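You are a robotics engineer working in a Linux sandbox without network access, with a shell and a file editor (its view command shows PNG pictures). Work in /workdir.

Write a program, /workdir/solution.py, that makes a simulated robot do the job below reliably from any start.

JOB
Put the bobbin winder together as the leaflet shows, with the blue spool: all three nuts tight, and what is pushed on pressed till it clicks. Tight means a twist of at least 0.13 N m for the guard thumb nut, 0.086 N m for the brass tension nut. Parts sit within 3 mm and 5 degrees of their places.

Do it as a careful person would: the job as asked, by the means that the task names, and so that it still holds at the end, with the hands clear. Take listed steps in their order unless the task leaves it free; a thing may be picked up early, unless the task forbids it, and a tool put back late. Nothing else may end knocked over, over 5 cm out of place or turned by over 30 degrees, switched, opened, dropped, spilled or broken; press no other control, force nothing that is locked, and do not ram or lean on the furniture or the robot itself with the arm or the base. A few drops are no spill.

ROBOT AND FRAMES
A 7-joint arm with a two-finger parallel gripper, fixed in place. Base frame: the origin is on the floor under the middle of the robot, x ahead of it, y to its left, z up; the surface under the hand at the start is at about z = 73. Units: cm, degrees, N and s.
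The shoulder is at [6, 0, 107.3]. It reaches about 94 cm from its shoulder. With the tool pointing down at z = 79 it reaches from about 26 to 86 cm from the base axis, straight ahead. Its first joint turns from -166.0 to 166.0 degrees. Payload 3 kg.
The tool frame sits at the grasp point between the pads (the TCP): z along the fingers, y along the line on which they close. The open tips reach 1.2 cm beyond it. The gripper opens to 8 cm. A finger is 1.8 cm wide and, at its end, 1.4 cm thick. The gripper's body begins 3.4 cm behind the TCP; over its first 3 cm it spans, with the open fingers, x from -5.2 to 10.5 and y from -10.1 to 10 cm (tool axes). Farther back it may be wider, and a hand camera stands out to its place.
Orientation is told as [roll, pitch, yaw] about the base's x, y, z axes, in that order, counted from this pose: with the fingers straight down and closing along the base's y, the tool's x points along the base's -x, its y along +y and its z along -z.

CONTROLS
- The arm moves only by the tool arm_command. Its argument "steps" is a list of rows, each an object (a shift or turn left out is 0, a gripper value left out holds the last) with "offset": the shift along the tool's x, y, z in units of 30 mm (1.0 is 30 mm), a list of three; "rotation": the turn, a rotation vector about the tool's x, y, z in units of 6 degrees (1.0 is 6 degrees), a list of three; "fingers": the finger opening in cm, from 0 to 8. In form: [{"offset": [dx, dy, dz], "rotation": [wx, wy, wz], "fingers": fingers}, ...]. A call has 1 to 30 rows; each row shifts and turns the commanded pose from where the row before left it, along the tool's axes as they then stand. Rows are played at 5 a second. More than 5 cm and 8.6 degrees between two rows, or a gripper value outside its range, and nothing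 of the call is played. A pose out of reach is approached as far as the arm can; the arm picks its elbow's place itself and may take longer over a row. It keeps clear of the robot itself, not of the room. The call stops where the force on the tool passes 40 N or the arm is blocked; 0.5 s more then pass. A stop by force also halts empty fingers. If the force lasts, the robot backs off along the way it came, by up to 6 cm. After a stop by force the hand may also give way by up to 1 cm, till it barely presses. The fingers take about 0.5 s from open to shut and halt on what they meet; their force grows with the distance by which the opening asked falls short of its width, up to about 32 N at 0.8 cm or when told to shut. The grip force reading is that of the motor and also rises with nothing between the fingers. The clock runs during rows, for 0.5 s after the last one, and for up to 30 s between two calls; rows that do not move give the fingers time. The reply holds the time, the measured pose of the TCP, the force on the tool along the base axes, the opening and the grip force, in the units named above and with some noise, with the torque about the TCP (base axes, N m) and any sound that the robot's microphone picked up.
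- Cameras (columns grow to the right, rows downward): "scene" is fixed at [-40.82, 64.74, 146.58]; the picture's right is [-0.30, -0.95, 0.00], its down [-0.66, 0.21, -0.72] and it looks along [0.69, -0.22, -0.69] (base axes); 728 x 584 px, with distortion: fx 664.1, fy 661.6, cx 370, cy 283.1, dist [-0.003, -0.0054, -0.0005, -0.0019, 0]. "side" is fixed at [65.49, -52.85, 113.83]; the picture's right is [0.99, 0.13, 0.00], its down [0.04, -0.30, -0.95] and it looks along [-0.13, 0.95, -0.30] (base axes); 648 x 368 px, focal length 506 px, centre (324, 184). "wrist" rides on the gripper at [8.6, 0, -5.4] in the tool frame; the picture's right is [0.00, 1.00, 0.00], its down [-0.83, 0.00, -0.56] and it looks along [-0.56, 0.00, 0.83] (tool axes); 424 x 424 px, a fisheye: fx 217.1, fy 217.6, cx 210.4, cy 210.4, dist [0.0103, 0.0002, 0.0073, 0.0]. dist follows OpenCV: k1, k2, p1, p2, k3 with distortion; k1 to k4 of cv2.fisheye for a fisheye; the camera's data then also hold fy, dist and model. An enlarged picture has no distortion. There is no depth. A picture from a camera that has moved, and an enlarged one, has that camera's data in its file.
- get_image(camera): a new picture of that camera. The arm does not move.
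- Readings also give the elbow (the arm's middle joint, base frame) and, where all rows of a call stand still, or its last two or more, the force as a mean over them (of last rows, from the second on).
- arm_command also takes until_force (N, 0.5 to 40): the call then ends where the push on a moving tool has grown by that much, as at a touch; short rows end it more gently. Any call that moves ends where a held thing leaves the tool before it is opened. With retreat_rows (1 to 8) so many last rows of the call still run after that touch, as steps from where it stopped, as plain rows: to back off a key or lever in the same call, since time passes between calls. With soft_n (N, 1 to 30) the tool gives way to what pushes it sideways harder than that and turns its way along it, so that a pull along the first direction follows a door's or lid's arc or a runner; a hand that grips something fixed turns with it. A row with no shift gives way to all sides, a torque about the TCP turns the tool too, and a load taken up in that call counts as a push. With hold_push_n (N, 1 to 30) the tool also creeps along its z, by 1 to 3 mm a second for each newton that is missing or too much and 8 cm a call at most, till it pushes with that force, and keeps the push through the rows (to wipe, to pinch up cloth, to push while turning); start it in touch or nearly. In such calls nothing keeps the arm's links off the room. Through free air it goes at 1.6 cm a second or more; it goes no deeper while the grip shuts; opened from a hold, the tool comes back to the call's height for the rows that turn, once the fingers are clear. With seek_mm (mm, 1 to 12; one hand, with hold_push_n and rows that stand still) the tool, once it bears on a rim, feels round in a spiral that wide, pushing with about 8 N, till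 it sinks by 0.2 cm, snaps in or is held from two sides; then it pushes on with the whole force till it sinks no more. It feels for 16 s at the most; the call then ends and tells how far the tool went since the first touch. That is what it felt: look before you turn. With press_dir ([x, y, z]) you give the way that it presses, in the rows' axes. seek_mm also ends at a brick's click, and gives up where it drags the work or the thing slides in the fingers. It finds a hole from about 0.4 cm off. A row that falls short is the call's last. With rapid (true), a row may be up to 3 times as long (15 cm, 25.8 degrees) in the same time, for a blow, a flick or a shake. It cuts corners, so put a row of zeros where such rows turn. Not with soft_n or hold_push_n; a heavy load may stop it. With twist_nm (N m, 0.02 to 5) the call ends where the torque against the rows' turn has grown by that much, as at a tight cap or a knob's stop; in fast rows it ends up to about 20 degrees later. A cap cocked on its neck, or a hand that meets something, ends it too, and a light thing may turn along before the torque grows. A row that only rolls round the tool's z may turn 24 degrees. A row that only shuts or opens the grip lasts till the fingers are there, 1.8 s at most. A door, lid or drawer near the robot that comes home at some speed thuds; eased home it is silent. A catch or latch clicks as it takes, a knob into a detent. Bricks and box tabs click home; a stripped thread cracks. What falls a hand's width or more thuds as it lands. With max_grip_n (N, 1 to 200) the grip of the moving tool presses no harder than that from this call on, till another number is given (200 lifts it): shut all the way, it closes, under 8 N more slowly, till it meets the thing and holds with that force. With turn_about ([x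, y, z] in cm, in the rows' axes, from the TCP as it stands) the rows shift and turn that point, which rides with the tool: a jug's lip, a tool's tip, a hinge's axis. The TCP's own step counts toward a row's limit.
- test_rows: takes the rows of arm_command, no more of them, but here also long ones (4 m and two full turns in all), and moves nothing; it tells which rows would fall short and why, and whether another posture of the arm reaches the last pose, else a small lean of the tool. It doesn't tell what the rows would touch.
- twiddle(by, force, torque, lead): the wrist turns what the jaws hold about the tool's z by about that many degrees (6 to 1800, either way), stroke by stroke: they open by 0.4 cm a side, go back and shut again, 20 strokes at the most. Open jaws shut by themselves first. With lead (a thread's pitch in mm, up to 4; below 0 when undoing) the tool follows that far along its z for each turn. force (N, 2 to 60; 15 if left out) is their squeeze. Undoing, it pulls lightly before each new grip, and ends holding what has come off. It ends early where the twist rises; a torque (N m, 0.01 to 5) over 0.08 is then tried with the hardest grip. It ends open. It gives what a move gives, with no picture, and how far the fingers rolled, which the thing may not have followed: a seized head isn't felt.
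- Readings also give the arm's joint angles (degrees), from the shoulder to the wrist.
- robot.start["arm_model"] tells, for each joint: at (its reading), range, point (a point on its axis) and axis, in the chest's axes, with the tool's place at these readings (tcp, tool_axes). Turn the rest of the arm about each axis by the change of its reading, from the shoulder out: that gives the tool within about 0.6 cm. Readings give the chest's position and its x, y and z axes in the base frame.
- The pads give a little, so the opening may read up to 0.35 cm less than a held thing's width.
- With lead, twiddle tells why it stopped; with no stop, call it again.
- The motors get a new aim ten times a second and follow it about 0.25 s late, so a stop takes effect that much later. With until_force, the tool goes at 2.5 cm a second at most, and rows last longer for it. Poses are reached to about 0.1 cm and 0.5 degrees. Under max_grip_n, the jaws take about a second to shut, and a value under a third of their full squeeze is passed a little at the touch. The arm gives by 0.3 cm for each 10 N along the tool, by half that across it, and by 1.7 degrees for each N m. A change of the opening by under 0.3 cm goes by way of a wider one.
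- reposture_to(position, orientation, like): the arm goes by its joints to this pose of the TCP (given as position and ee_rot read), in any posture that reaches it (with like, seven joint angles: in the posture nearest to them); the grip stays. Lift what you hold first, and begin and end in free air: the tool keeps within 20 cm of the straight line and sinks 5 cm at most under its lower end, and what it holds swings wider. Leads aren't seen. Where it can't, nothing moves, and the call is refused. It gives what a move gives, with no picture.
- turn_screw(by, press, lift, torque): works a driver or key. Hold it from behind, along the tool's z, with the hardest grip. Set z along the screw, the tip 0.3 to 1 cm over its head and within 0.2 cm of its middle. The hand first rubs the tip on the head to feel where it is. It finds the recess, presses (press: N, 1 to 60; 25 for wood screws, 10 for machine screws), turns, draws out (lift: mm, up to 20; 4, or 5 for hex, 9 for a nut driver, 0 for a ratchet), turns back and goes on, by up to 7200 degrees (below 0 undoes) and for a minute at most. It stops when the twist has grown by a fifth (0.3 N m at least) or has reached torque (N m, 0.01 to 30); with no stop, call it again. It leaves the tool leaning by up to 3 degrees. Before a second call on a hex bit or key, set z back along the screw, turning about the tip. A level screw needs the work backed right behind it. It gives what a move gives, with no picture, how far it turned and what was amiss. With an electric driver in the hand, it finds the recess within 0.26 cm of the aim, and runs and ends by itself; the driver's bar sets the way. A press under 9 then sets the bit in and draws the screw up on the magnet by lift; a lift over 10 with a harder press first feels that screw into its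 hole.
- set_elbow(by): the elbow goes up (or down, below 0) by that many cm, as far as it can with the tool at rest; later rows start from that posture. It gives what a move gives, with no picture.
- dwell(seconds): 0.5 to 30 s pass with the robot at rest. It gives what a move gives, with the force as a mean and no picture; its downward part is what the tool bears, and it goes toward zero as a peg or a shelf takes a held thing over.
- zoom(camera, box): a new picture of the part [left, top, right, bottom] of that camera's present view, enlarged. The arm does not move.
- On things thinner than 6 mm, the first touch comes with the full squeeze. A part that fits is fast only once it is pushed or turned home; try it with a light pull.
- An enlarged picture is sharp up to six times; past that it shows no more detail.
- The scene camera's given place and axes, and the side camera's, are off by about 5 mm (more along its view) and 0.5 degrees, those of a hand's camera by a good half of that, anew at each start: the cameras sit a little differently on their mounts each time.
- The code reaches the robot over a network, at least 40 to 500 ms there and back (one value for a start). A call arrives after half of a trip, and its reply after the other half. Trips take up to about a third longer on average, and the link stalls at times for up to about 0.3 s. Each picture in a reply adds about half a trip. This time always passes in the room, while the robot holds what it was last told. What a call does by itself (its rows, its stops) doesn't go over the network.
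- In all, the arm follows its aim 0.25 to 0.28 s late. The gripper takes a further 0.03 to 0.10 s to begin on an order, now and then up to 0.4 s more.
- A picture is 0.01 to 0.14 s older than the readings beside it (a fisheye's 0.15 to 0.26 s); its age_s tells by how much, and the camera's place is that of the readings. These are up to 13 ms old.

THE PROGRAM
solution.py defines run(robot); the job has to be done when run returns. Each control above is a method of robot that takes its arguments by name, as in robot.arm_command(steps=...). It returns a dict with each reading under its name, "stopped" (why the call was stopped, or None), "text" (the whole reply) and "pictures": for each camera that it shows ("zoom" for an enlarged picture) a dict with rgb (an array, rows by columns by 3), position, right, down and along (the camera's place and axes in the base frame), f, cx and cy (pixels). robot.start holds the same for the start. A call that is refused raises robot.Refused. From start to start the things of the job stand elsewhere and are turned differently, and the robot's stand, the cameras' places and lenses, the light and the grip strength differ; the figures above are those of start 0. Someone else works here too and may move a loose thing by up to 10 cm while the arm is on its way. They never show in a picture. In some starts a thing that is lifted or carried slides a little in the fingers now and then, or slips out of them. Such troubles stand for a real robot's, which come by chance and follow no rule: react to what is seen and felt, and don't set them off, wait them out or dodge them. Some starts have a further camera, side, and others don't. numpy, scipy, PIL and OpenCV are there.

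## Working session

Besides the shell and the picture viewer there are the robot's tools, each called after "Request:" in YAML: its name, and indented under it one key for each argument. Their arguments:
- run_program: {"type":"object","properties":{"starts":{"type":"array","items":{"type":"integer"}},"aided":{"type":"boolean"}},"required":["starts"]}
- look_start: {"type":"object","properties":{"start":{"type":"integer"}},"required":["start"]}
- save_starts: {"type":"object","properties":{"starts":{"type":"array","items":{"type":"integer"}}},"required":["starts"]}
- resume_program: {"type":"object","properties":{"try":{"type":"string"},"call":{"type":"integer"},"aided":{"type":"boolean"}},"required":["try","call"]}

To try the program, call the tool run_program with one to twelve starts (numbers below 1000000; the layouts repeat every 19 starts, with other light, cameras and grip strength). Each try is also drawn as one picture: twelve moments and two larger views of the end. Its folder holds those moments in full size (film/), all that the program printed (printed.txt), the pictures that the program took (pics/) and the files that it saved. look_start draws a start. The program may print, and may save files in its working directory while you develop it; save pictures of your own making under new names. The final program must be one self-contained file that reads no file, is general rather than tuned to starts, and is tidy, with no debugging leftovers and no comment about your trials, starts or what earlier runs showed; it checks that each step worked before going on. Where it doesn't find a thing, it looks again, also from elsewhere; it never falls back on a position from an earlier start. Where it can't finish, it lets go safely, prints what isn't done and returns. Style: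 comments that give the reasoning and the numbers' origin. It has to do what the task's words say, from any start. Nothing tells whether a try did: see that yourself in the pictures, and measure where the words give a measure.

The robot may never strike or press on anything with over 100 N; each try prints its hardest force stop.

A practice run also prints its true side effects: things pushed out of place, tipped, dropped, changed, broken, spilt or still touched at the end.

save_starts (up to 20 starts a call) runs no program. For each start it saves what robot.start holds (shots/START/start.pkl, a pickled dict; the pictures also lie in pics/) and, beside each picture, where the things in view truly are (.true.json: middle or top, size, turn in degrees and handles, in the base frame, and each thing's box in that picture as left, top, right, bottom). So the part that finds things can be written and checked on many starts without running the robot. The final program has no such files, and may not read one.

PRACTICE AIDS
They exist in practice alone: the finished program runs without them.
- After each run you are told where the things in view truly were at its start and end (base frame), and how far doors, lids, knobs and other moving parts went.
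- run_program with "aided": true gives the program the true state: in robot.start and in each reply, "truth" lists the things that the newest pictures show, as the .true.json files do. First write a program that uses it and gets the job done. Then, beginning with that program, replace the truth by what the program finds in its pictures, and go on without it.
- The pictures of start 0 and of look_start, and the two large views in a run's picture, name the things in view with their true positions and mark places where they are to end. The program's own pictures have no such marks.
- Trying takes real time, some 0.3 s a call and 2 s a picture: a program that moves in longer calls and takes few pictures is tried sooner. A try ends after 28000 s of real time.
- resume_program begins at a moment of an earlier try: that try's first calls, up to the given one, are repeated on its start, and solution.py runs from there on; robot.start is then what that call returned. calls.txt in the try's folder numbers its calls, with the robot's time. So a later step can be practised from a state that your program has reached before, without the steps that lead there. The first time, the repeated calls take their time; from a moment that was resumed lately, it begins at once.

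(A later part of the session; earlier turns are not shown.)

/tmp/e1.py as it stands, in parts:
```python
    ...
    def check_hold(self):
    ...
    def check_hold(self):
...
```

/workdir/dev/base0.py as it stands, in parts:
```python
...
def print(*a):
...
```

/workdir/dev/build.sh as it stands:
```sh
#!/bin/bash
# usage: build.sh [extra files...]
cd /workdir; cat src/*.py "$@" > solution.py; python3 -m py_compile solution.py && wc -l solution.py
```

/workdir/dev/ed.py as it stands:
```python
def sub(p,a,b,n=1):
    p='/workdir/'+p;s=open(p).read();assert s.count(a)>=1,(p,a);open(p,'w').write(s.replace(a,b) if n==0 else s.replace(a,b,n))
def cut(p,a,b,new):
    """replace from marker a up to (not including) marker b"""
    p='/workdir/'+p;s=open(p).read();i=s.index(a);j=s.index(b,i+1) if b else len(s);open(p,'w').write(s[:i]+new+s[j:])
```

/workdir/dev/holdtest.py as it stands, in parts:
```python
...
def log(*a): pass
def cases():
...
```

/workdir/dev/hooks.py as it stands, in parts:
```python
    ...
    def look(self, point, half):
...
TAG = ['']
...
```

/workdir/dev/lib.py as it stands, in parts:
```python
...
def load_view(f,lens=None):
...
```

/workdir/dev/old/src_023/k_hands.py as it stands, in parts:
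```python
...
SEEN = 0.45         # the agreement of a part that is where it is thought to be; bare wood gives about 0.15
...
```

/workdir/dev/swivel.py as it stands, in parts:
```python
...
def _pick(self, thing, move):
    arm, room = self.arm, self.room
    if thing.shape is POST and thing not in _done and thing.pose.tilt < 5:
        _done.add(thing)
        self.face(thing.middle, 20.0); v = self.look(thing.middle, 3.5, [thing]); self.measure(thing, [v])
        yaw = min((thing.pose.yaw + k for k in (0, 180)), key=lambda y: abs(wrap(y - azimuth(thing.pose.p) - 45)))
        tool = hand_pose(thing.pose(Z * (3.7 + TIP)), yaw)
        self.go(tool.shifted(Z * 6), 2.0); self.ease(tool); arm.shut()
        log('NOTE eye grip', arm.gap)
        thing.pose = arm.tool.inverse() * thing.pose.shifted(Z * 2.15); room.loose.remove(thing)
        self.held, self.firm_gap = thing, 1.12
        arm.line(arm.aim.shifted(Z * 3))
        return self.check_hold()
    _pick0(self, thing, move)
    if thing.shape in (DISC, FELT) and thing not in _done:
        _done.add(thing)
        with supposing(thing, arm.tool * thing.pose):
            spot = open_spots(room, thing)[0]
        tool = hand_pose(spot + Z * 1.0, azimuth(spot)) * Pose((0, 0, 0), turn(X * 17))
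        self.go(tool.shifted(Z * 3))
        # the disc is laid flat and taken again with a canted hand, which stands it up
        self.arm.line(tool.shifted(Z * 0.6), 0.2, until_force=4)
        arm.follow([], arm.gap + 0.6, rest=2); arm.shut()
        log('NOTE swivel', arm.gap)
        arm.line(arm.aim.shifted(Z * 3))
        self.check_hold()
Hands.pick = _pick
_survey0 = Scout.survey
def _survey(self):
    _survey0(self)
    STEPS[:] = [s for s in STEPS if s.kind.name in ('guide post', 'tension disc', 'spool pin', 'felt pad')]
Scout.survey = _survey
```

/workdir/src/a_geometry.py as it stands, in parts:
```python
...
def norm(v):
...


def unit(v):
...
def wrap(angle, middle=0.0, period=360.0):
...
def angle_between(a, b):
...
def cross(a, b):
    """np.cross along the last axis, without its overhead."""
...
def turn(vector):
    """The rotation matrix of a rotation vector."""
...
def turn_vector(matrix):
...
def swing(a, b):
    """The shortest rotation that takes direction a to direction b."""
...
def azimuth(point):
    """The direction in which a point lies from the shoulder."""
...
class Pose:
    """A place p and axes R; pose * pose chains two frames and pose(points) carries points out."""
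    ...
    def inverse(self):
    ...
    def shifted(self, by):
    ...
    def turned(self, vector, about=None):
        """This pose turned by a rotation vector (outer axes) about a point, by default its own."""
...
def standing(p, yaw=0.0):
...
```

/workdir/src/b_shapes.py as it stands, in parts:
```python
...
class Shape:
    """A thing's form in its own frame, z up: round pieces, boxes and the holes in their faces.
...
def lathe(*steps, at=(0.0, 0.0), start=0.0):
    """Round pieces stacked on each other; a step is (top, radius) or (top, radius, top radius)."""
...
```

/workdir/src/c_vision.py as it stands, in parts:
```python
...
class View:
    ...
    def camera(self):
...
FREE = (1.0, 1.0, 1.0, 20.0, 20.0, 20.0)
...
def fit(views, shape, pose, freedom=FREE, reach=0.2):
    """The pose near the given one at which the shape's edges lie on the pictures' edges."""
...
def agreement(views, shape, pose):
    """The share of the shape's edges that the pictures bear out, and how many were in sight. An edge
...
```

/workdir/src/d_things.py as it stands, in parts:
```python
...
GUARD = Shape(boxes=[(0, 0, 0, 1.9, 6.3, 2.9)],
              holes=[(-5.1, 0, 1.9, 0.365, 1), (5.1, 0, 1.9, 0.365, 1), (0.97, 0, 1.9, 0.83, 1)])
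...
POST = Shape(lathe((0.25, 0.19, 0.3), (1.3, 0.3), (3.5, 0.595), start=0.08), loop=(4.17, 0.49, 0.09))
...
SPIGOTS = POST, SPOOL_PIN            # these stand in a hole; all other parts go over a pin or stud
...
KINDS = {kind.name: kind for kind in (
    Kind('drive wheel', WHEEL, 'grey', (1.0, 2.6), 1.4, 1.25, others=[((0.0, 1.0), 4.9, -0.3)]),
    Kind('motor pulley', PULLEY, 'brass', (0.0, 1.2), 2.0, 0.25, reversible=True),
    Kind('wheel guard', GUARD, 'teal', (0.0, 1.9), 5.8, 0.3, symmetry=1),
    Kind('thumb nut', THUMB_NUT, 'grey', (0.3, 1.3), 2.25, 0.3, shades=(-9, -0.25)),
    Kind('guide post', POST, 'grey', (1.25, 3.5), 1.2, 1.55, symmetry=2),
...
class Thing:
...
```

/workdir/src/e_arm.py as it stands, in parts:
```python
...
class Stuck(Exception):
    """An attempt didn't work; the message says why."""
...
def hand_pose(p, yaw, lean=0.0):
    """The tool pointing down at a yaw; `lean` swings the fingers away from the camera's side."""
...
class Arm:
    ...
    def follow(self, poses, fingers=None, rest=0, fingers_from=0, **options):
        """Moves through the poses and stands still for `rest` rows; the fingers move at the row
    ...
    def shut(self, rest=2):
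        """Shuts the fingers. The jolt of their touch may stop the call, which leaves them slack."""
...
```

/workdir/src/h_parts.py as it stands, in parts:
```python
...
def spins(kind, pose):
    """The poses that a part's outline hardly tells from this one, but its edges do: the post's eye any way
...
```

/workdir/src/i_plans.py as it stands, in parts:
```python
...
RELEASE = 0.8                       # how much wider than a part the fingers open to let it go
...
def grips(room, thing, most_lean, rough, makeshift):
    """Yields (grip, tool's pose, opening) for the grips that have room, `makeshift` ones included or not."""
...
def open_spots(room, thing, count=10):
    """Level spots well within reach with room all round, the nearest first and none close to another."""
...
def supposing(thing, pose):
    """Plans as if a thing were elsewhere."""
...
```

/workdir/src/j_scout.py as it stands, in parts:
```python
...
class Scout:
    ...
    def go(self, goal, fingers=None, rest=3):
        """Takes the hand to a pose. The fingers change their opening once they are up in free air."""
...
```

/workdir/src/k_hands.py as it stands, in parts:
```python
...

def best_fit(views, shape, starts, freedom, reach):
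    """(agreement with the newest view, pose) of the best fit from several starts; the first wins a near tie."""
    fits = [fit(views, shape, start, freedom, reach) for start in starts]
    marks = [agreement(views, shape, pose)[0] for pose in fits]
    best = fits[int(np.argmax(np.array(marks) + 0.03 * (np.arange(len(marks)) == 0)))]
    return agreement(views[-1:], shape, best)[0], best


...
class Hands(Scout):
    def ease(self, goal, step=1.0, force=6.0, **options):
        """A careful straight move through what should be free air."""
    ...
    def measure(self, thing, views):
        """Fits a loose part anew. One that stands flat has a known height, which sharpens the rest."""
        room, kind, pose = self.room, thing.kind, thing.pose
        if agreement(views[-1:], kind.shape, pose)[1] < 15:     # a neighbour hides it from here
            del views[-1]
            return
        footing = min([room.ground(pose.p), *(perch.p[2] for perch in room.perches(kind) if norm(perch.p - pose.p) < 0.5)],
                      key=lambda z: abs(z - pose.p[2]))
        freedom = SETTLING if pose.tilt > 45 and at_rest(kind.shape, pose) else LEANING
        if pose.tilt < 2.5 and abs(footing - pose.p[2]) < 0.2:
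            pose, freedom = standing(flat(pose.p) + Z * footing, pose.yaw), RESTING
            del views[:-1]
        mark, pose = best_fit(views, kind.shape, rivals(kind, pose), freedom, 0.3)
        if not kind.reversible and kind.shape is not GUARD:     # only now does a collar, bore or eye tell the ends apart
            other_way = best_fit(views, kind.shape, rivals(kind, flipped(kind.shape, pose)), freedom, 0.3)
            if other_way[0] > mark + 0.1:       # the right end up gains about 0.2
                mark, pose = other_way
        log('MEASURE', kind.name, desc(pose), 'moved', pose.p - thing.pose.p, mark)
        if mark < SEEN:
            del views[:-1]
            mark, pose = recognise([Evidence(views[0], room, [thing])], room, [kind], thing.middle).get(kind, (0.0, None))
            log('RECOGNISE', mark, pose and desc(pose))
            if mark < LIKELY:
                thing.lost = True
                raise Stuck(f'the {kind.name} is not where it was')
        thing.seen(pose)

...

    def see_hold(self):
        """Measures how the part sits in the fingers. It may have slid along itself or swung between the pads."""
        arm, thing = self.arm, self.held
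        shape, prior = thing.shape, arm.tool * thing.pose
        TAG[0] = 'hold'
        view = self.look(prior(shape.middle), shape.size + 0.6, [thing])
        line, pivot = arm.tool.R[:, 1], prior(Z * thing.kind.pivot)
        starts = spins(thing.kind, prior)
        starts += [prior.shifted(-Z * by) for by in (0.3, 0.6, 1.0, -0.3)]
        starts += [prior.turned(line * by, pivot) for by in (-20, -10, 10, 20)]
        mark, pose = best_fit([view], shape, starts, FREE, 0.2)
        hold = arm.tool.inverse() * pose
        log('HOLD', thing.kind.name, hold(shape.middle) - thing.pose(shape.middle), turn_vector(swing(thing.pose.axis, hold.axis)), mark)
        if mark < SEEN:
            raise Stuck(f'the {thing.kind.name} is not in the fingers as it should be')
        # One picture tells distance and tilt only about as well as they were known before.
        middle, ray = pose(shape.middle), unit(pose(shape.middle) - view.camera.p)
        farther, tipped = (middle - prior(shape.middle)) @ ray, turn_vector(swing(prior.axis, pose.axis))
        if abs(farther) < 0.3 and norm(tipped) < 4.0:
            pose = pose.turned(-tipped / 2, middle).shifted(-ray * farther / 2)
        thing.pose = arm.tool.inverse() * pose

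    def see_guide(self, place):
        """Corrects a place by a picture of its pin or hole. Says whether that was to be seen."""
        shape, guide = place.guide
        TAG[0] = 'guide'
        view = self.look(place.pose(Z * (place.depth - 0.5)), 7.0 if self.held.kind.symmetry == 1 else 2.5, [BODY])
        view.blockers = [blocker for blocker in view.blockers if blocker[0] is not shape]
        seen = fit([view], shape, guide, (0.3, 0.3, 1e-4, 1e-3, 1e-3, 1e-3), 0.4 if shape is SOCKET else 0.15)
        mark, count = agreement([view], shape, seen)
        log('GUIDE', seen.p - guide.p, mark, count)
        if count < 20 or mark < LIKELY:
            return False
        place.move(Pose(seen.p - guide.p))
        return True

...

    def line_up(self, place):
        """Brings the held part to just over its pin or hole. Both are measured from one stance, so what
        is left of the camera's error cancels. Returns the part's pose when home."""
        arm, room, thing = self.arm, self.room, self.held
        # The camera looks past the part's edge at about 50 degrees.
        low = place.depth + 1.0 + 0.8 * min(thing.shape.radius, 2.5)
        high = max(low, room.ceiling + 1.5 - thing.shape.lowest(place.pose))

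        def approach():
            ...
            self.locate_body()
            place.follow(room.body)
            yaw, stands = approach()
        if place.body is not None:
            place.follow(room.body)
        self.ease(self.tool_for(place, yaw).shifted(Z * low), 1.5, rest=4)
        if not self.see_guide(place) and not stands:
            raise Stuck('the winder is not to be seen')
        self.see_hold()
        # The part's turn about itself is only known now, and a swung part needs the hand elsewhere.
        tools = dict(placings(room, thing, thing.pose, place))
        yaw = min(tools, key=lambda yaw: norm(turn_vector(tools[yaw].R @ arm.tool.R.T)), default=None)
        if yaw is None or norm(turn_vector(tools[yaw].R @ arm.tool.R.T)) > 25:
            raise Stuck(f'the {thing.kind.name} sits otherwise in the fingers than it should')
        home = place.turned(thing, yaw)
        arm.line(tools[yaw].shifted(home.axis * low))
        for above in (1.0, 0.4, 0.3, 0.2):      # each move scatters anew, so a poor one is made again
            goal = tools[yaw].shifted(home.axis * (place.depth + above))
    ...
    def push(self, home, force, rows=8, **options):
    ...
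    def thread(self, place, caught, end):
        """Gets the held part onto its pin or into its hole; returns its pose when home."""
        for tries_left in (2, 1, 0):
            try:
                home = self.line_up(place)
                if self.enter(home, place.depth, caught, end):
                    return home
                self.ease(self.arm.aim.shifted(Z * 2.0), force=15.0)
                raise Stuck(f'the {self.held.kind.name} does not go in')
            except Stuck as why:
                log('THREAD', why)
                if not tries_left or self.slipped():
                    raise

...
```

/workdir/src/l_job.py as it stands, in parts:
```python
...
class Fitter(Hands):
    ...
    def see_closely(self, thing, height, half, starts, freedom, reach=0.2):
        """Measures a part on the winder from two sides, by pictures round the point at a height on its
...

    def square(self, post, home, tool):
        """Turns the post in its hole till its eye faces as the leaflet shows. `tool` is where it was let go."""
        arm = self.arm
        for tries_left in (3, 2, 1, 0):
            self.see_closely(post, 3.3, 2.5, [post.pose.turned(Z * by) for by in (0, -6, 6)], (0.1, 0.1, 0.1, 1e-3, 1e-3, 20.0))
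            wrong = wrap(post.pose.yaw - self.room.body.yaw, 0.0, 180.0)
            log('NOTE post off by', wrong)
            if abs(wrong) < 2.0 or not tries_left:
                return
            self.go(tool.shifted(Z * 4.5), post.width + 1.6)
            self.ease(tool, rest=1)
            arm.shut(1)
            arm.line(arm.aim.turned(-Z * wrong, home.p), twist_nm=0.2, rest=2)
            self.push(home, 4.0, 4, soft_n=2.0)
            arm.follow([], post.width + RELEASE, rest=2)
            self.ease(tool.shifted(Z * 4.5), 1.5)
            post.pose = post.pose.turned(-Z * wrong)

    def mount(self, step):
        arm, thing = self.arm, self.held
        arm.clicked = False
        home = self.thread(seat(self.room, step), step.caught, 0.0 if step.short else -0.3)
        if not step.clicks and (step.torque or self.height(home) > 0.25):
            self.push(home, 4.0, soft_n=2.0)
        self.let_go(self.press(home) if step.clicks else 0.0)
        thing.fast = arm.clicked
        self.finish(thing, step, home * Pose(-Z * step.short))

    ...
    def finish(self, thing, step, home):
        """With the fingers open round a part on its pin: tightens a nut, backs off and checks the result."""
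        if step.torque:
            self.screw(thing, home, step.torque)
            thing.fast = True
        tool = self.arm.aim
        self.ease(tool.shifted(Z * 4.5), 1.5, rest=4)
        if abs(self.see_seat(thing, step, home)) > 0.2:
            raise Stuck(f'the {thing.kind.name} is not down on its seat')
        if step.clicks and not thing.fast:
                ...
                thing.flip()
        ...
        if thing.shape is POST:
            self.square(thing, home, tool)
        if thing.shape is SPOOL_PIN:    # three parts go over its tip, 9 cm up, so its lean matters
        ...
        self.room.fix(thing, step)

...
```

```bash
cd /workdir; cat > /tmp/h2.py <<'E'
import pickle,numpy as np,collections
np.set_printoptions(precision=2,suppress=True,linewidth=200)
O=pickle.load(open('/tmp/holds.pkl','rb'));Z=np.array([0,0,1.]);unit=lambda v:v/np.linalg.norm(v)
def depth(o,m):
    ray=unit(m-o['eye']);d=m-o['prior']
    A=np.vstack([np.column_stack([-Z,ray])/0.1,np.diag([1/0.4,1/1.0])]);a,t=np.linalg.lstsq(A,np.r_[d/0.1,0,0],rcond=None)[0]
    return a,t,ray,d
st=collections.defaultdict(list)
for o in O:
    m,mid,ax=o['fits'][0];a,t,ray,d=depth(o,mid)
    st[o['name'],abs(o['lean'])>40 and np.sign(o['lean'])].append((d@ray,t,a,np.degrees(np.arccos(ax[2])),m))
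for k,v in sorted(st.items(),key=str):
    v=np.array(v);print(k,len(v),'median',np.median(v,0),'mad',1.48*np.median(abs(v-np.median(v,0)),0))
def pick(o,new):
    F=o['fits'] if new else o['fits'][:9]
    sc=[m+0.03*(i==0)-new*(0.005*np.degrees(np.arccos(ax[2]))+0.1*abs(depth(o,mid)[1])) for i,(m,mid,ax) in enumerate(F)]
    m,mid,ax=F[int(np.argmax(sc))];a,t,ray,d=depth(o,mid)
    if new and abs(t)>0.25: d=d-t*ray
    return m,d,np.degrees(np.arccos(ax[2])),t
for o in O:
    a,b=pick(o,0),pick(o,1)
    if max(np.linalg.norm(a[1]),np.linalg.norm(b[1]))>0.4 or max(a[2],b[2])>7:
        print(o['run'],o['n'],o['name'],o['lean'],'old %.2f %s %d'%a[:3],' new %.2f %s %d t=%.2f'%b,'prior-fit %.2f'%o['fits'][0][0])
E
python3 /tmp/h2.py
```

```text
('blue spool', False) 37 median [ 0.02  0.03 -0.03  0.7   0.78] mad [0.04 0.06 0.03 0.27 0.04]
('blue spool', np.int64(1)) 6 median [ 0.01  0.   -0.04  0.97  0.77] mad [0.04 0.04 0.07 0.32 0.03]
('bobbin', False) 44 median [-0.1  -0.07 -0.06  0.47  0.9 ] mad [0.04 0.03 0.04 0.23 0.02]
('bobbin', np.int64(-1)) 1 median [-0.05 -0.11  0.06  1.48  0.9 ] mad [0. 0. 0. 0. 0.]
('brass nut', False) 36 median [ 0.02  0.03 -0.01  0.29  0.95] mad [0.03 0.05 0.03 0.27 0.02]
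('brass nut', np.int64(-1)) 5 median [ 0.03  0.02 -0.08  1.3   0.98] mad [0.05 0.08 0.1  0.48 0.01]
('drive wheel', False) 43 median [-0.02 -0.01 -0.01  0.57  0.74] mad [0.04 0.05 0.03 0.34 0.03]
('drive wheel', np.int64(-1)) 1 median [-0.01 -0.08  0.07  0.46  0.84] mad [0. 0. 0. 0. 0.]
('felt pad', False) 34 median [ 0.01  0.05 -0.06  2.49  0.85] mad [0.06 0.05 0.06 1.63 0.06]
('guide post', False) 40 median [-0.14 -0.13 -0.03  0.63  0.76] mad [0.17 0.17 0.03 0.52 0.04]
('guide post', np.int64(-1)) 17 median [0.47 0.45 0.03 1.59 0.64] mad [0.32 0.29 0.05 1.05 0.07]
('guide post', np.int64(1)) 21 median [ 0.07  0.06 -0.01  1.26  0.72] mad [0.06 0.07 0.04 0.93 0.04]
('motor pulley', False) 52 median [-0.    0.02 -0.04  0.32  0.95] mad [0.05 0.05 0.03 0.24 0.03]
('speed knob', False) 42 median [ 0.03  0.05 -0.05  1.19  0.8 ] mad [0.05 0.07 0.03 0.67 0.03]
('spool cap', False) 32 median [ 0.    0.01 -0.01  0.59  0.88] mad [0.03 0.04 0.04 0.35 0.02]
('spool cap', np.int64(-1)) 1 median [ 0.   -0.04  0.04  0.46  0.92] mad [0. 0. 0. 0. 0.]
('spool pin', False) 35 median [-0.    0.02 -0.01  0.56  0.8 ] mad [0.09 0.08 0.05 0.41 0.03]
('spool pin', np.int64(-1)) 1 median [ 0.18  0.2  -0.02  0.61  0.76] mad [0. 0. 0. 0. 0.]
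('spool pin', np.int64(1)) 3 median [-0.02 -0.05 -0.07  0.97  0.69] mad [0.04 0.04 0.02 0.93 0.05]
('spring', False) 39 median [-0.07 -0.05 -0.02  0.36  0.9 ] mad [0.05 0.06 0.04 0.26 0.02]
('tension disc', False) 76 median [ 0.01  0.03 -0.04  2.14  0.91] mad [0.05 0.05 0.04 1.68 0.02]
('thumb nut', False) 85 median [ 0.01  0.03 -0.03  0.36  0.94] mad [0.04 0.03 0.04 0.24 0.02]
020_start1 578 guide post 0 old 0.55 [-0.18  0.34 -0.17] 1  new 0.55 [-0.05 -0.01  0.08] 1 t=0.45 prior-fit 0.55
020_start1 1047 spool pin 0 old 0.78 [-0.02 -0.06  0.41] 5  new 0.78 [-0.02 -0.06  0.41] 5 t=-0.09 prior-fit 0.60
020_start14 470 guide post 0 old 0.67 [ 0.2   0.4  -0.36] 4  new 0.67 [ 0.    0.   -0.07] 4 t=0.53 prior-fit 0.67
020_start14 656 spring 0 old 0.59 [ 0.12  0.75 -0.82] 6  new 0.57 [ 0.   -0.22 -0.93] 2 t=-0.21 prior-fit 0.51
020_start9 879 tension disc 0 old 0.73 [ 0.08  0.37 -0.24] 4  new 0.73 [-0.01  0.01  0.02] 4 t=0.46 prior-fit 0.60
020_start9 1205 blue spool 0 old 0.40 [ 0.01 -0.02 -1.04] 0  new 0.40 [ 0.01 -0.02 -1.04] 0 t=0.04 prior-fit 0.34
023_start11 570 guide post -53 old 0.87 [-0.03 -0.17 -1.44] 5  new 0.87 [-0.04 -0.16 -0.18] 5 t=1.26 prior-fit 0.57
023_start11 1023 spool pin 62 old 0.75 [-0.06  0.14  0.03] 7  new 0.72 [ 0.04 -0.06  0.06] 0 t=-0.07 prior-fit 0.72
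023_start23 483 guide post -62 old 0.57 [ 0.19  0.05 -0.83] 0  new 0.61 [0.07 0.07 0.18] 3 t=0.50 prior-fit 0.57
023_start34 667 guide post -62 old 0.63 [ 0.2   0.07 -0.95] 2  new 0.66 [0.09 0.02 0.09] 2 t=0.72 prior-fit 0.63
023_start35 1957 thumb nut 0 old 0.59 [ 0.04  0.37 -0.25] 11  new 0.56 [0.1  0.02 0.05] 7 t=0.37 prior-fit 0.56
023_start35 2603 guide post 62 old 0.51 [-0.57 -0.68 -0.4 ] 7  new 0.44 [0.08 0.01 0.33] 1 t=0.08 prior-fit 0.51
023_start35 2859 speed knob 0 old 0.80 [ 0.15 -0.15  0.41] 1  new 0.80 [ 0.15 -0.15  0.41] 1 t=-0.21 prior-fit 0.45
023_start35 2990 tension disc 0 old 0.57 [-0.1   0.13 -0.15] 12  new 0.57 [-0.1   0.13 -0.15] 12 t=0.20 prior-fit 0.46
023_start35 3018 spring 0 old 0.59 [0.09 0.   0.07] 25  new 0.52 [0.07 0.03 0.07] 9 t=0.32 prior-fit 0.52
023_start35 3749 felt pad 0 old 0.46 [-0.58  0.52 -0.52] 16  new 0.38 [ 0.13 -0.13 -0.42] 1 t=-0.20 prior-fit 0.38
023_start35 3774 felt pad 0 old 0.70 [ 0.2  -0.06  0.46] 4  new 0.70 [ 0.2  -0.06  0.46] 4 t=-0.18 prior-fit 0.35
023_start36 570 guide post -62 old 0.69 [ 0.07  0.07 -0.46] 1  new 0.69 [ 0.01  0.04 -0.01] 1 t=0.45 prior-fit 0.69
024_start102 417 guide post -62 old 0.64 [-0.02  0.13 -0.51] 0  new 0.64 [0.01 0.05 0.03] 0 t=0.54 prior-fit 0.52
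024_start104 368 guide post -62 old 0.75 [-0.1   0.09 -0.38] 2  new 0.75 [-0.03  0.05  0.07] 2 t=0.46 prior-fit 0.67
024_start106 627 tension disc 0 old 0.69 [-0.06 -0.27  0.46] 4  new 0.69 [0.01 0.   0.26] 4 t=-0.35 prior-fit 0.61
024_start106 773 brass nut 0 old 0.66 [ 0.06  0.34 -0.76] 4  new 0.68 [-0.02 -0.01 -0.48] 4 t=0.46 prior-fit 0.41
025_start108 1409 speed knob 25 old 0.78 [ 0.05 -0.36  0.18] 0  new 0.78 [ 0.07 -0.01  0.12] 0 t=-0.36 prior-fit 0.71
025_start111 369 guide post -62 old 0.64 [ 0.06  0.05 -0.6 ] 2  new 0.64 [-0.    0.03 -0.08] 2 t=0.53 prior-fit 0.64
025_start112 397 guide post -62 old 0.65 [ 0.05 -0.03 -0.18] 8  new 0.65 [ 0.05 -0.03 -0.18] 8 t=0.15 prior-fit 0.60
025_start112 717 spring 0 old 0.68 [-0.01 -0.1   0.17] 26  new 0.68 [-0.01  0.01  0.21] 4 t=0.45 prior-fit 0.55
028_start127 354 guide post 62 old 0.56 [-0.12  0.6   0.03] 6  new 0.57 [-0.01  0.01 -0.23] 1 t=0.60 prior-fit 0.49
028_start131 480 tension disc 0 old 0.48 [-0.1   0.62 -0.46] 11  new 0.46 [ 0.03 -0.01 -0.22] 4 t=-0.52 prior-fit 0.41
028_start135 380 guide post -62 old 0.67 [ 0.08 -0.06 -0.62] 2  new 0.66 [ 0.06 -0.02 -0.12] 1 t=0.17 prior-fit 0.67
028_start137 417 guide post -62 old 0.64 [ 0.19  0.04 -0.84] 1  new 0.64 [ 0.04  0.   -0.02] 1 t=0.84 prior-fit 0.56
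029_start5 104 guide post -62 old 0.60 [ 0.11 -0.1  -0.77] 11  new 0.54 [-0.03 -0.04  0.31] 1 t=-0.20 prior-fit 0.44
```

```bash
cd /workdir; sed -n '/^def lathe/,/^def bore/p' src/b_shapes.py; cat > /tmp/h3.py <<'E'
__name__='x'
exec(open('/workdir/dev/holdtest.py').read())
C=[c for c in cases() if c[3]=='guide post']
VV=[(c[4],load_view('/workdir/runs/%s/v/%04d.pkl'%c[:2])) for c in C]
kind=KINDS['guide post']
def model(ch,h,r=0.595,low=0):
    pcs=[(0.25, 0.19, 0.3), (1.3, 0.3)]+([(1.3+h,r-ch,r)] if low else [])+([(3.5-h, r),(3.5,r,r-ch)] if ch else [(3.5,r)])
    return Shape(lathe(*pcs, start=0.08), loop=(4.17, 0.49, 0.09))
for ch,h,r,low in ((0,0,.595,0),(0.04,.04,.595,0),(0.06,.06,.595,0),(0.08,.08,.595,0),(0.06,.06,.6,1),(0.08,.08,.61,0)):
    shape=model(ch,h,r,low);st=collections.defaultdict(list)
    for lean,v in VV:
        v.blockers=[];prior=standing(v.d['point']-shape.middle,0.0)
        m,p=best_fit([v],shape,[prior.turned(Z*a) for a in range(0,180,15)],FREE,0.2)
        d=p(shape.middle)-v.d['point'];st[abs(lean)>40 and int(np.sign(lean))].append((m,d@unit(v.d['point']-v.camera.p),p.tilt))
    print(ch,h,r,low,{k:(np.round(np.mean(x,0),2).tolist(),np.round(np.std(x,0)[1],2)) for k,x in sorted(st.items())})
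E
python3 /tmp/h3.py
```

```text
def lathe(*steps, at=(0.0, 0.0), start=0.0):
    """Round pieces stacked on each other; a step is (top, radius) or (top, radius, top radius)."""
    tops = [start] + [step[0] for step in steps]
    return [(*at, bottom, step[0], step[1], step[-1]) for bottom, step in zip(tops, steps)]


def bore(r, bottom, top):
0 0 0.595 0 {-1: ([0.64, 0.51, 2.09], np.float64(0.33)), False: ([0.73, -0.07, 0.96], np.float64(0.19)), 1: ([0.69, 0.03, 1.58], np.float64(0.25))}
0.04 0.04 0.595 0 {-1: ([0.63, 0.47, 2.02], np.float64(0.29)), False: ([0.67, -0.05, 1.38], np.float64(0.14)), 1: ([0.67, 0.05, 1.78], np.float64(0.31))}
0.06 0.06 0.595 0 {-1: ([0.65, 0.36, 1.88], np.float64(0.29)), False: ([0.66, -0.01, 1.65], np.float64(0.2)), 1: ([0.67, 0.05, 1.66], np.float64(0.28))}
0.08 0.08 0.595 0 {-1: ([0.63, 0.33, 2.18], np.float64(0.31)), False: ([0.64, 0.01, 1.75], np.float64(0.2)), 1: ([0.68, 0.03, 1.67], np.float64(0.27))}
0.06 0.06 0.6 1 {-1: ([0.65, 0.4, 1.7], np.float64(0.32)), False: ([0.65, -0.21, 1.85], np.float64(0.24)), 1: ([0.66, 0.05, 2.07], np.float64(0.28))}
0.08 0.08 0.61 0 {-1: ([0.63, 0.36, 2.01], np.float64(0.26)), False: ([0.64, 0.05, 2.05], np.float64(0.26)), 1: ([0.66, 0.1, 1.71], np.float64(0.3))}
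```

```bash
cd /workdir; cat > /tmp/e2.py <<'E'
exec(open('/workdir/dev/ed.py').read())
S='src/'
sub(S+'k_hands.py','''def best_fit(views, shape, starts, freedom, reach):
    """(agreement with the newest view, pose) of the best fit from several starts; the first wins a near tie."""
    fits = [fit(views, shape, start, freedom, reach) for start in starts]
    marks = [agreement(views, shape, pose)[0] for pose in fits]
''','''def best_fit(views, shape, starts, freedom, reach, doubt=0.0):
    """(agreement with the newest view, pose) of the best fit from several starts. The first wins a near
    tie, and each degree that a fit is tipped from it costs `doubt`."""
    fits = [fit(views, shape, start, freedom, reach) for start in starts]
    marks = [agreement(views, shape, pose)[0] - doubt * angle_between(pose.axis, starts[0].axis) for pose in fits]
''')
cut(S+'k_hands.py','    def see_hold(self):','    def see_guide(','''    def see_hold(self, wary=True):
        """Measures how the part sits in the fingers. It may have slid or swung between the pads."""
        arm, thing = self.arm, self.held
        shape, prior = thing.shape, arm.tool * thing.pose
        TAG[0] = 'hold'
        view = self.look(prior(shape.middle), shape.size + 0.6, [thing])
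        line, pivot = arm.tool.R[:, 1], prior(Z * thing.kind.pivot)
        starts = spins(thing.kind, prior)
        starts += [prior.shifted(-Z * by) for by in (0.3, 0.6, 1.0, 1.5, -0.3)]
        starts += [prior.shifted(unit(cross(line, prior.axis)) * by) for by in (-0.3, 0.3)]
        starts += [prior.turned(line * by, pivot) for by in (-20, -10, 10, 20)]
        mark, pose = best_fit([view], shape, starts, FREE, 0.2, 0.005 * wary)
        hold = arm.tool.inverse() * pose
        log('HOLD', thing.kind.name, hold(shape.middle) - thing.pose(shape.middle), turn_vector(swing(thing.pose.axis, hold.axis)), mark)
        if mark < SEEN:
            raise Stuck(f'the {thing.kind.name} is not in the fingers as it should be')
        # One picture tells distance and tilt only about as well as they were known before. A fit to an inner
        # ring of polished steel seems much farther, so a wary look drops what no slide downward accounts for.
        middle, ray = pose(shape.middle), unit(pose(shape.middle) - view.camera.p)
        ways = np.vstack([np.column_stack([ray, -Z]), np.diag([0.1, 0.25])])
        farther = np.linalg.lstsq(ways, [*middle - prior(shape.middle), 0, 0], rcond=None)[0][0]
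        tipped = turn_vector(swing(prior.axis, pose.axis))
        if norm(tipped) < 4.0:
            pose = pose.turned(-tipped / 2, middle)
        thing.pose = arm.tool.inverse() * pose.shifted(-ray * farther * (0.5 if abs(farther) < 0.25 else wary))

''')
sub(S+'k_hands.py','    def line_up(self, place):','    def line_up(self, place, wary):')
sub(S+'k_hands.py','''        self.see_hold()
        # The part's turn''','''        self.see_hold(wary)
        # The part's turn''')
sub(S+'k_hands.py','home = self.line_up(place)','home = self.line_up(place, wary=tries_left != 1)')
sub(S+'k_hands.py','''        if not kind.reversible and kind.shape is not GUARD:     # only now does a collar, bore or eye tell the ends apart
''','''        # Only from so near does a collar, bore or eye tell the ends apart.
        if not (kind.reversible or kind.shape is GUARD or kind.shape in SPIGOTS and pose.tilt < 45):
''')
cut(S+'l_job.py','    def square(self','    def mount(self','''    def square(self, post, home):
        """Turns the post in its hole till its eye faces as the leaflet shows."""
        arm, room = self.arm, self.room
        for tries_left in (3, 2, 1, 0):
            starts = [post.pose.turned(Z * by) for by in (0, -6, 6)]
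            self.see_closely(post, 3.3, 2.5, starts, (0.1, 0.1, 0.1, 1e-3, 1e-3, 20.0))
            wrong = wrap(post.pose.yaw - room.body.yaw, 0.0, 180.0)
            log('NOTE post off by', wrong)
            if abs(wrong) < (2.0 if tries_left else 3.5):
                return
            _, tool, opening = next(grips(room, post, 45, False, False), [None] * 3)
            if tool is None or not tries_left:
                raise Stuck('the guide post does not face the right way')
            self.go(tool.shifted(Z * 4.5), opening)
            self.ease(tool, rest=1)
            arm.shut(1)
            arm.line(arm.aim.turned(-Z * wrong, home.p), twist_nm=0.2, rest=2)
            self.push(home, 4.0, 4, soft_n=2.0)
            arm.follow([], post.width + RELEASE, rest=2)
            self.ease(arm.aim.shifted(Z * 4.5), 1.5)
            post.pose = post.pose.turned(-Z * wrong)

''')
sub(S+'l_job.py','''        tool = self.arm.aim
        self.ease(tool.shifted(Z * 4.5), 1.5, rest=4)
''','''        self.ease(self.arm.aim.shifted(Z * 4.5), 1.5, rest=4)
''')
sub(S+'l_job.py','self.square(thing, home, tool)','self.square(thing, home)')
E
python3 /tmp/e2.py && dev/build.sh dev/hooks.py && cat > /tmp/h4.py <<'E'
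__name__='x'
exec(open('/workdir/dev/holdtest.py').read())
class A: pass
for run,n,k,name,lean,s,t,mark in cases():
    if name=='wheel guard': continue
    v=load_view('/workdir/runs/%s/v/%04d.pkl'%(run,n));kind=KINDS[name];shape=kind.shape;v.blockers=[]
    h=Hands.__new__(Hands);h.arm=A();h.arm.tool=v.tool;h.look=lambda *a:v
    prior=standing(v.d['point']-shape.middle,0.0)
    if kind.symmetry: prior=max([prior.turned(Z*a) for a in range(0,180,15)],key=lambda p:agreement([v],shape,fit([v],shape,p,FREE,0.2))[0])
    h.held=Thing(kind,v.tool.inverse()*prior)
    try: h.see_hold()
    except Stuck as w: print(run,n,name,lean,w);continue
    p=v.tool*h.held.pose;d=p(shape.middle)-prior(shape.middle)
    if norm(d)>0.25 or p.tilt>6: print(run,n,name,lean,np.round(d,2),round(p.tilt),'was',s,t[:2],mark)
E
python3 /tmp/h4.py
```

```text
2726 solution.pyTraceback (most recent call last):
  File "/tmp/h4.py", line 11, in <module>
    try: h.see_hold()
         ~~~~~~~~~~^^
  File "/workdir/src/k_hands.py", line 123, in see_hold
    TAG[0] = 'hold'
    ^^^
NameError: name 'TAG' is not defined
```

```bash
cd /workdir; sed -i 's/^class A: pass/class A: pass\nTAG=[0]/' /tmp/h4.py; python3 /tmp/h4.py
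```

```text
020_start1 1022 spool pin 62 [-0.03  0.   -0.13] 6 was [-0.2   0.04  0.34] [-0.03  6.41] 0.7
020_start1 1047 spool pin 0 [-0.03 -0.03  0.38] 5 was [ 0.02  0.04 -0.4 ] [ 0.07 -4.71] 0.77
020_start9 1205 blue spool 0 the blue spool is not in the fingers as it should be
023_start23 975 felt pad 0 [0.01 0.05 0.27] 5 was [-0.08 -0.02 -0.24] [5.05 0.25] 0.85
023_start35 1957 thumb nut 0 [0.1  0.02 0.05] 7 was [-0.3  -0.1   0.17] [ 6.38 -3.18] 0.56
023_start35 2603 guide post 62 [-0.03  0.01  0.04] 7 was [-0.02  0.   -0.3 ] [-0.02  4.4 ] 0.45
023_start35 2859 speed knob 0 [ 0.15 -0.06  0.35] 1 was [ 0.16 -0.14 -0.4 ] [ 1.92 -0.2 ] 0.78
023_start35 2939 tension disc 0 [0.16 0.05 0.09] 7 was [ 0.03 -0.17 -0.1 ] [6.22 1.62] 0.86
023_start35 3018 spring 0 [0.07 0.03 0.07] 10 was [ 0.19 -0.11 -0.19] [  2.04 -25.18] 0.59
023_start35 3749 felt pad 0 the felt pad is not in the fingers as it should be
023_start35 3774 felt pad 0 [0.17 0.01 0.41] 5 was [ 0.06 -0.17 -0.41] [-3.39  0.8 ] 0.73
023_start6 708 tension disc 0 [-0.01 -0.04  0.02] 7 was [ 0.06  0.02 -0.04] [-3.19  6.01] 0.92
024_start106 773 brass nut 0 [-0.02 -0.01 -0.48] 4 was [-0.13  0.05  0.59] [-0.12 -0.73] 0.75
025_start108 4822 spool pin 0 [0.02 0.06 0.39] 4 was [-0.08 -0.04 -0.37] [-0.15 -4.22] 0.76
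025_start110 1238 spool pin 0 [0.01 0.02 0.29] 1 was [-0.02 -0.01  0.03] [0.08 2.76] 0.56
025_start114 984 felt pad 0 [0.04 0.03 0.28] 2 was [-0.03 -0.05 -0.28] [ 4.42 -0.34] 0.89
028_start131 480 tension disc 0 [0.17 0.13 0.18] 8 was [ 0.28 -0.03 -0.15] [-0.41 24.52] 0.49
029_start6 386 felt pad 0 [-0.04  0.    0.34] 5 was [-0.    0.04 -0.35] [5.22 0.1 ] 0.84
```

```bash
cd /workdir; python3 - <<'E'
s=open('dev/swivel.py').read()
i=s.index("        with supposing(thing, arm.tool * thing.pose):");j=s.index("Hands.pick = _pick")
s=s[:i]+'''        with supposing(thing, arm.tool * thing.pose):
            spot = [p for p in open_spots(room, thing, 30) if p[2] < room.level + 0.1][0]
        for cant in (6, 10, 14, -6, -10, -14):
            tool = hand_pose(spot + Z * 1.4, azimuth(spot), 35) * Pose((0, 0, 0), turn(X * cant))
            self.go(tool.shifted(Z * 2.5))
            self.arm.line(tool, 0.15, until_force=7)
            log('NOTE swivel', cant, arm.gap)
            arm.line(arm.aim.shifted(Z * 3))
            self.check_hold()
'''+s[j:]
s=s.replace("('guide post', 'tension disc', 'spool pin', 'felt pad')","('guide post', 'tension disc')").replace("thing.shape is POST and","False and")
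open('dev/swivel.py','w').write(s)
E
dev/build.sh dev/hooks.py dev/swivel.py
```

```text
2761 solution.py
```

Request:
run_program:
  starts: [5,9]
  aided: true

```text
start 5: the program ran to its end; ended at 884 s after 388 calls; force stops 1, the hardest at 40 N; side effects: none; picture: runs/030_start5/film.png
truly, at the start (base frame, cm): bobbin winder body middle [53.6, 30.2, 77.1], turned -89.0 degrees; drive wheel middle [41.5, 19.5, 74.9], turned 22.0 degrees; wheel guard middle [61.7, 9.1, 74.7], turned 22.0 degrees; tension disc middle [40.9, 53.8, 74.8], turned -94.0 degrees; tension disc middle [41.3, 59.8, 74.8], turned -94.0 degrees; tension spring middle [66.3, 62.5, 74.5], turned -16.0 degrees; felt pad middle [51.1, 63.1, 74.8], turned -94.0 degrees; tall blue spool middle [65.9, 55.6, 76.4], turned -141.0 degrees; motor pulley middle [51.9, -11.5, 74.4], turned -176.0 degrees; guard thumb nut middle [62.5, -14.9, 73.6], turned -175.0 degrees; guard thumb nut middle [57.8, -1.9, 74.4], turned -58.0 degrees; empty bobbin middle [39.2, 34.6, 73.5], turned -35.0 degrees; speed knob middle [74.2, -8.0, 73.9], turned -131.0 degrees; thread guide post middle [62.8, -4.2, 74.4], turned -117.0 degrees; brass tension nut middle [59.5, 62.5, 74.4], turned 135.0 degrees; spool pin middle [50.4, 54.1, 78.6], turned -94.0 degrees
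truly, at the end (base frame, cm): bobbin winder body middle [53.5, 30.2, 77.1], turned -89.0 degrees; drive wheel middle [41.5, 19.5, 74.9], turned 22.0 degrees; wheel guard middle [61.7, 9.1, 74.7], turned 22.0 degrees; tension disc middle [49.4, 36.1, 78.2], turned 82.0 degrees; tension disc middle [49.4, 36.2, 78.6], turned 111.0 degrees; tension spring middle [66.3, 62.4, 74.5], turned -16.0 degrees; felt pad middle [51.1, 63.1, 74.8], turned -94.0 degrees; tall blue spool middle [65.9, 55.6, 76.4], turned -141.0 degrees; motor pulley middle [51.9, -11.5, 74.4], turned -176.0 degrees; guard thumb nut middle [62.5, -14.9, 73.6], turned -175.0 degrees; guard thumb nut middle [57.8, -1.9, 74.4], turned -58.0 degrees; empty bobbin middle [39.2, 34.6, 73.5], turned -35.0 degrees; speed knob middle [74.2, -8.0, 73.9], turned -131.0 degrees; thread guide post middle [49.1, 29.6, 79.7], turned 91.0 degrees; brass tension nut middle [59.5, 62.5, 74.4], turned 135.0 degrees; spool pin middle [50.5, 54.1, 78.6], turned -94.0 degrees
An attempt at the tension disc failed: the hand did not arrive (stopped in row 21: the force on the tool passed its limit at 40 N (the readings are from after the stop); the commanded pose is now the measured one).
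An attempt at the tension disc failed: the tension disc slipped out.
An attempt at the tension disc failed: there is no way to take the tension disc as it lies.
An attempt at the tension disc failed: the tension disc is not where it was.
The bobbin winder is put together.

start 9: the program ran to its end; ended at 719 s after 304 calls; force stops 1, the hardest at 40 N; side effects: none; picture: runs/030_start9/film.png
truly, at the start (base frame, cm): bobbin winder body middle [49.7, 44.2, 77.1], turned 49.0 degrees; drive wheel middle [85.1, 16.8, 75.7], turned -161.0 degrees; wheel guard middle [75.7, 7.6, 74.7], turned -99.0 degrees; tension disc middle [28.5, 53.2, 74.8], turned -45.0 degrees; tension disc middle [24.3, 57.5, 74.8], turned -45.0 degrees; tension spring middle [20.2, 67.0, 74.5], turned 95.0 degrees; felt pad middle [28.1, 67.0, 74.8], turned -45.0 degrees; tall blue spool middle [25.7, 74.7, 76.4], turned -112.0 degrees; motor pulley middle [72.7, 38.2, 74.4], turned -108.0 degrees; guard thumb nut middle [70.0, 28.6, 74.4], turned 97.0 degrees; guard thumb nut middle [66.4, 19.7, 74.4], turned 168.0 degrees; empty bobbin middle [51.5, 29.0, 73.5], turned -69.0 degrees; speed knob middle [63.3, 37.9, 73.9], turned 4.0 degrees; thread guide post middle [86.4, 29.0, 74.4], turned -44.0 degrees; brass tension nut middle [11.1, 78.5, 73.6], turned -44.0 degrees; spool pin middle [34.5, 60.7, 78.6], turned -45.0 degrees
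truly, at the end (base frame, cm): bobbin winder body middle [49.7, 44.2, 77.1], turned 49.0 degrees; drive wheel middle [85.1, 16.8, 75.7], turned -161.0 degrees; wheel guard middle [75.7, 7.6, 74.7], turned -99.0 degrees; tension disc middle [49.0, 36.9, 78.2], turned -78.0 degrees; tension disc middle [48.9, 36.9, 78.6], turned -101.0 degrees; tension spring middle [20.2, 67.0, 74.5], turned 95.0 degrees; felt pad middle [28.1, 67.0, 74.8], turned -45.0 degrees; tall blue spool middle [25.7, 74.7, 76.4], turned -112.0 degrees; motor pulley middle [72.7, 38.2, 74.4], turned -108.0 degrees; guard thumb nut middle [70.0, 28.6, 74.4], turned 97.0 degrees; guard thumb nut middle [66.4, 19.7, 74.4], turned 168.0 degrees; empty bobbin middle [51.5, 29.0, 73.5], turned -69.0 degrees; speed knob middle [63.3, 37.9, 73.9], turned 4.0 degrees; thread guide post middle [53.4, 41.6, 79.7], turned 50.0 degrees; brass tension nut middle [11.1, 78.5, 73.6], turned -44.0 degrees; spool pin middle [34.5, 60.7, 78.6], turned -45.0 degrees
An attempt at the tension disc failed: the hand did not arrive (stopped in row 12: the force on the tool passed its limit at 40 N (the readings are from after the stop); the commanded pose is now the measured one).
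The bobbin winder is put together.
```

```bash
cd /workdir; for s in 5 9; do echo == $s; grep -B4 -A3 "passed its limit" runs/030_start$s/log.txt | cut -c1-170 | head -9;  grep -E "NOTE|STUCK|STEP|THREAD|HOLD|MOVE" runs/030_start$s/log.txt | cut -c1-170; done
```

```text
== 5
   #175 t=398 mv {'steps': 18, 'until_force': 7}  [43.13, 44.58, 75.01] [-14.0, -35.2, 50.2] F [-0.4, -0.1, 0.5] gap 2.45 29.9 ["stopped in row 18: the force on the tool 
NOTE swivel 14 2.45
   #176 t=399 mv {'steps': 1}  [43.24, 44.53, 77.93] [-13.9, -35.1, 50.2] F [0.0, 1.0, 0.0] gap 2.45 29.8 
   #177 test True [43.06 44.73 76.99]
   #178 t=405 mv {'steps': 23}  [43.03, 44.84, 79.38] [5.6, -34.7, 50.6] F [0.2, 1.2, 0.6] gap 2.45 30.0 ['stopped in row 21: the force on the tool passed its limit at 40
STUCK the hand did not arrive (stopped in row 21: the force on the tool passed its limit at 40 N (the readings are from after the stop); the commanded pose is now the mea
   #179 t=406 mv {'steps': 3}  [43.07, 44.79, 79.43] [5.5, -34.6, 50.6] F [-0.3, -0.4, -0.3] gap 2.45 29.7 ['mean force: [-0.29, -0.11, -0.06]']
   #180 test True [46.78 58.63 75.35]
   #181 test True [46.78 58.63 78.35]
STEP 0 guide post call 82 t 225.2 cpu 85.71
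MOVE guide post [65.02 -5.28 74.5 ] tilt 89.2 yaw -117.2 r 59.25 (1.25, 3.5) (False, np.float64(62.804122204116055), -62, 0, 0, 0) [49.11 29.66 77.34] tilt 0.0 yaw -89.6
HOLD guide post [-0.24  0.05  0.22] [ 0.36 -0.12  0.68] 0.6
MOVE guide post [49.04 29.63 77.44] tilt 0.0 yaw 60.4 r 52.25 (1.25, 3.5) (False, np.int64(165), 0, 0, 0, 0) None
HOLD guide post [ 0.17  0.06 -0.13] [-0.3  -0.16  0.  ] 0.68
NOTE close guide post [49.03 29.67 77.35] tilt 0.0 yaw 87.5 [0.7, 0.65]
NOTE post off by -2.89
NOTE close guide post [49.03 29.64 77.38] tilt 0.0 yaw 90.4 [0.69, 0.72]
NOTE post off by 0.03
STEP 1 tension disc call 153 t 352.2 cpu 88.81
MOVE tension disc [40.9  53.85 74.68] tilt 0.5 yaw -93.5 r 64.17 (0.0, 0.4) (False, np.int64(210), 0, 0, 0, 0) None
NOTE swivel 6 2.45
NOTE swivel 10 2.45
NOTE swivel 14 2.45
STUCK the hand did not arrive (stopped in row 21: the force on the tool passed its limit at 40 N (the readings are from after the stop); the commanded pose is now the mea
MOVE tension disc [47.52 58.86 73.86] tilt 0.5 yaw 92.2 r 72.03 (0.0, 0.4) (False, np.int64(270), 0, 0, 0, 0) None
HOLD tension disc [-0.06  0.04 -0.03] [ 0.45  0.36 -0.  ] 0.89
STEP 2 tension disc call 228 t 499.5 cpu 94.75
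MOVE tension disc [41.35 59.85 74.69] tilt 0.3 yaw -94.4 r 69.51 (0.0, 0.4) (False, np.int64(195), 0, 0, 0, 0) None
NOTE swivel 6 2.34
STUCK the tension disc slipped out
STUCK there is no way to take the tension disc as it lies
MOVE tension disc [46.25 49.27 73.49] tilt 27.3 yaw 88.0 r 63.62 (0.0, 0.4) (True, np.float64(-6.5282016906541), -15, 0, 0.5, 0) [43.07 44.63 73.58] tilt 27.3 yaw -80.1
MOVE tension disc [42.98 44.77 73.09] tilt 0.4 yaw 89.2 r 58.07 (0.0, 0.4) (False, np.int64(195), 0, 0, 0, 0) None
STUCK the tension disc is not where it was
MOVE tension disc [37.92 40.04 73.1 ] tilt 0.4 yaw 89.9 r 51.21 (0.0, 0.4) (False, np.int64(225), 0, 0, 0, 0) None
HOLD tension disc [ 0.    0.06 -0.02] [0.38 0.47 0.  ] 0.88
== 9
   #204 t=510 mv {'steps': 17, 'until_force': 7}  [36.89, 50.73, 76.43] [9.4, -34.9, 58.8] F [1.3, -2.7, -0.7] gap 2.38 43.4 ["stopped in row 7: the force on the tool cha
NOTE swivel -10 2.38
   #205 t=511 mv {'steps': 1}  [36.95, 50.69, 79.51] [10.1, -34.8, 58.7] F [-0.1, -0.4, -0.7] gap 2.38 43.1 
   #206 test True [36.92 50.74 76.97]
   #207 t=515 mv {'steps': 13}  [36.69, 50.86, 77.15] [14.6, -35.1, 58.4] F [-1.0, 0.5, 0.1] gap 2.38 43.6 ['mean force: [-0.71, 1.11, 2.54]', 'stopped in row 12: the for
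STUCK the hand did not arrive (stopped in row 12: the force on the tool passed its limit at 40 N (the readings are from after the stop); the commanded pose is now the mea
   #208 t=516 mv {'steps': 3}  [36.73, 50.92, 77.14] [14.6, -35.0, 58.4] F [0.6, 0.1, 0.2] gap 2.38 43.4 ['mean force: [-0.17, 0.57, 0.54]']
NOTE lay down tension disc [36.92 50.74 73.07] 0 15
   #209 test True [36.92 50.74 78.28]
STEP 0 guide post call 86 t 248.0 cpu 75.39
MOVE guide post [88.11 30.65 74.46] tilt 89.9 yaw -46.8 r 87.64 (1.25, 3.5) (False, np.float64(-226.9809536596359), -62, 0, 0, 0) [53.43 41.58 77.32] tilt 0.0 yaw 48.8
HOLD guide post [-0.25  0.02  0.26] [-0.16 -0.49 -0.29] 0.65
MOVE guide post [53.44 41.61 77.42] tilt 0.0 yaw -26.2 r 63.1 (1.25, 3.5) (False, np.int64(180), 0, 0, 0, 0) None
HOLD guide post [ 0.15  0.02 -0.26] [ 1.29 -1.57 -0.  ] 0.71
NOTE close guide post [53.39 41.59 77.29] tilt 0.0 yaw 46.3 [0.69, 0.67]
NOTE post off by -2.51
NOTE close guide post [53.38 41.57 77.31] tilt 0.0 yaw 51.8 [0.76, 0.66]
NOTE post off by 3.0
NOTE close guide post [53.4  41.58 77.29] tilt 0.0 yaw 45.9 [0.74, 0.67]
NOTE post off by -2.96
NOTE close guide post [53.39 41.58 77.29] tilt 0.0 yaw 49.0 [0.67, 0.67]
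NOTE post off by 0.2
STEP 1 tension disc call 174 t 443.5 cpu 79.18
MOVE tension disc [28.48 53.2  74.69] tilt 0.4 yaw -44.6 r 57.75 (0.0, 0.4) (False, np.int64(195), 0, 0, 0, 0) None
NOTE swivel 6 2.39
NOTE swivel 10 2.39
NOTE swivel 14 2.38
NOTE swivel -6 2.38
NOTE swivel -10 2.38
STUCK the hand did not arrive (stopped in row 12: the force on the tool passed its limit at 40 N (the readings are from after the stop); the commanded pose is now the mea
NOTE lay down tension disc [36.92 50.74 73.07] 0 15
MOVE tension disc [37.12 50.57 73.03] tilt 0.3 yaw 89.9 r 59.38 (0.0, 0.4) (False, np.int64(150), 0, 0, 0, 0) None
HOLD tension disc [-0.06 -0.02  0.01] [-0.35 -0.04  0.  ] 0.87
STEP 2 tension disc call 252 t 614.0 cpu 84.57
MOVE tension disc [24.23 57.43 74.67] tilt 0.3 yaw -45.4 r 60.26 (0.0, 0.4) (False, np.int64(225), 0, 0, 0, 0) None
NOTE swivel 6 2.46
NOTE swivel 10 2.46
NOTE swivel 14 2.46
NOTE swivel -6 2.46
NOTE swivel -10 2.46
NOTE swivel -14 2.46
HOLD tension disc [-0.06  0.02  0.02] [-2.55 -0.28 -0.  ] 0.88
```

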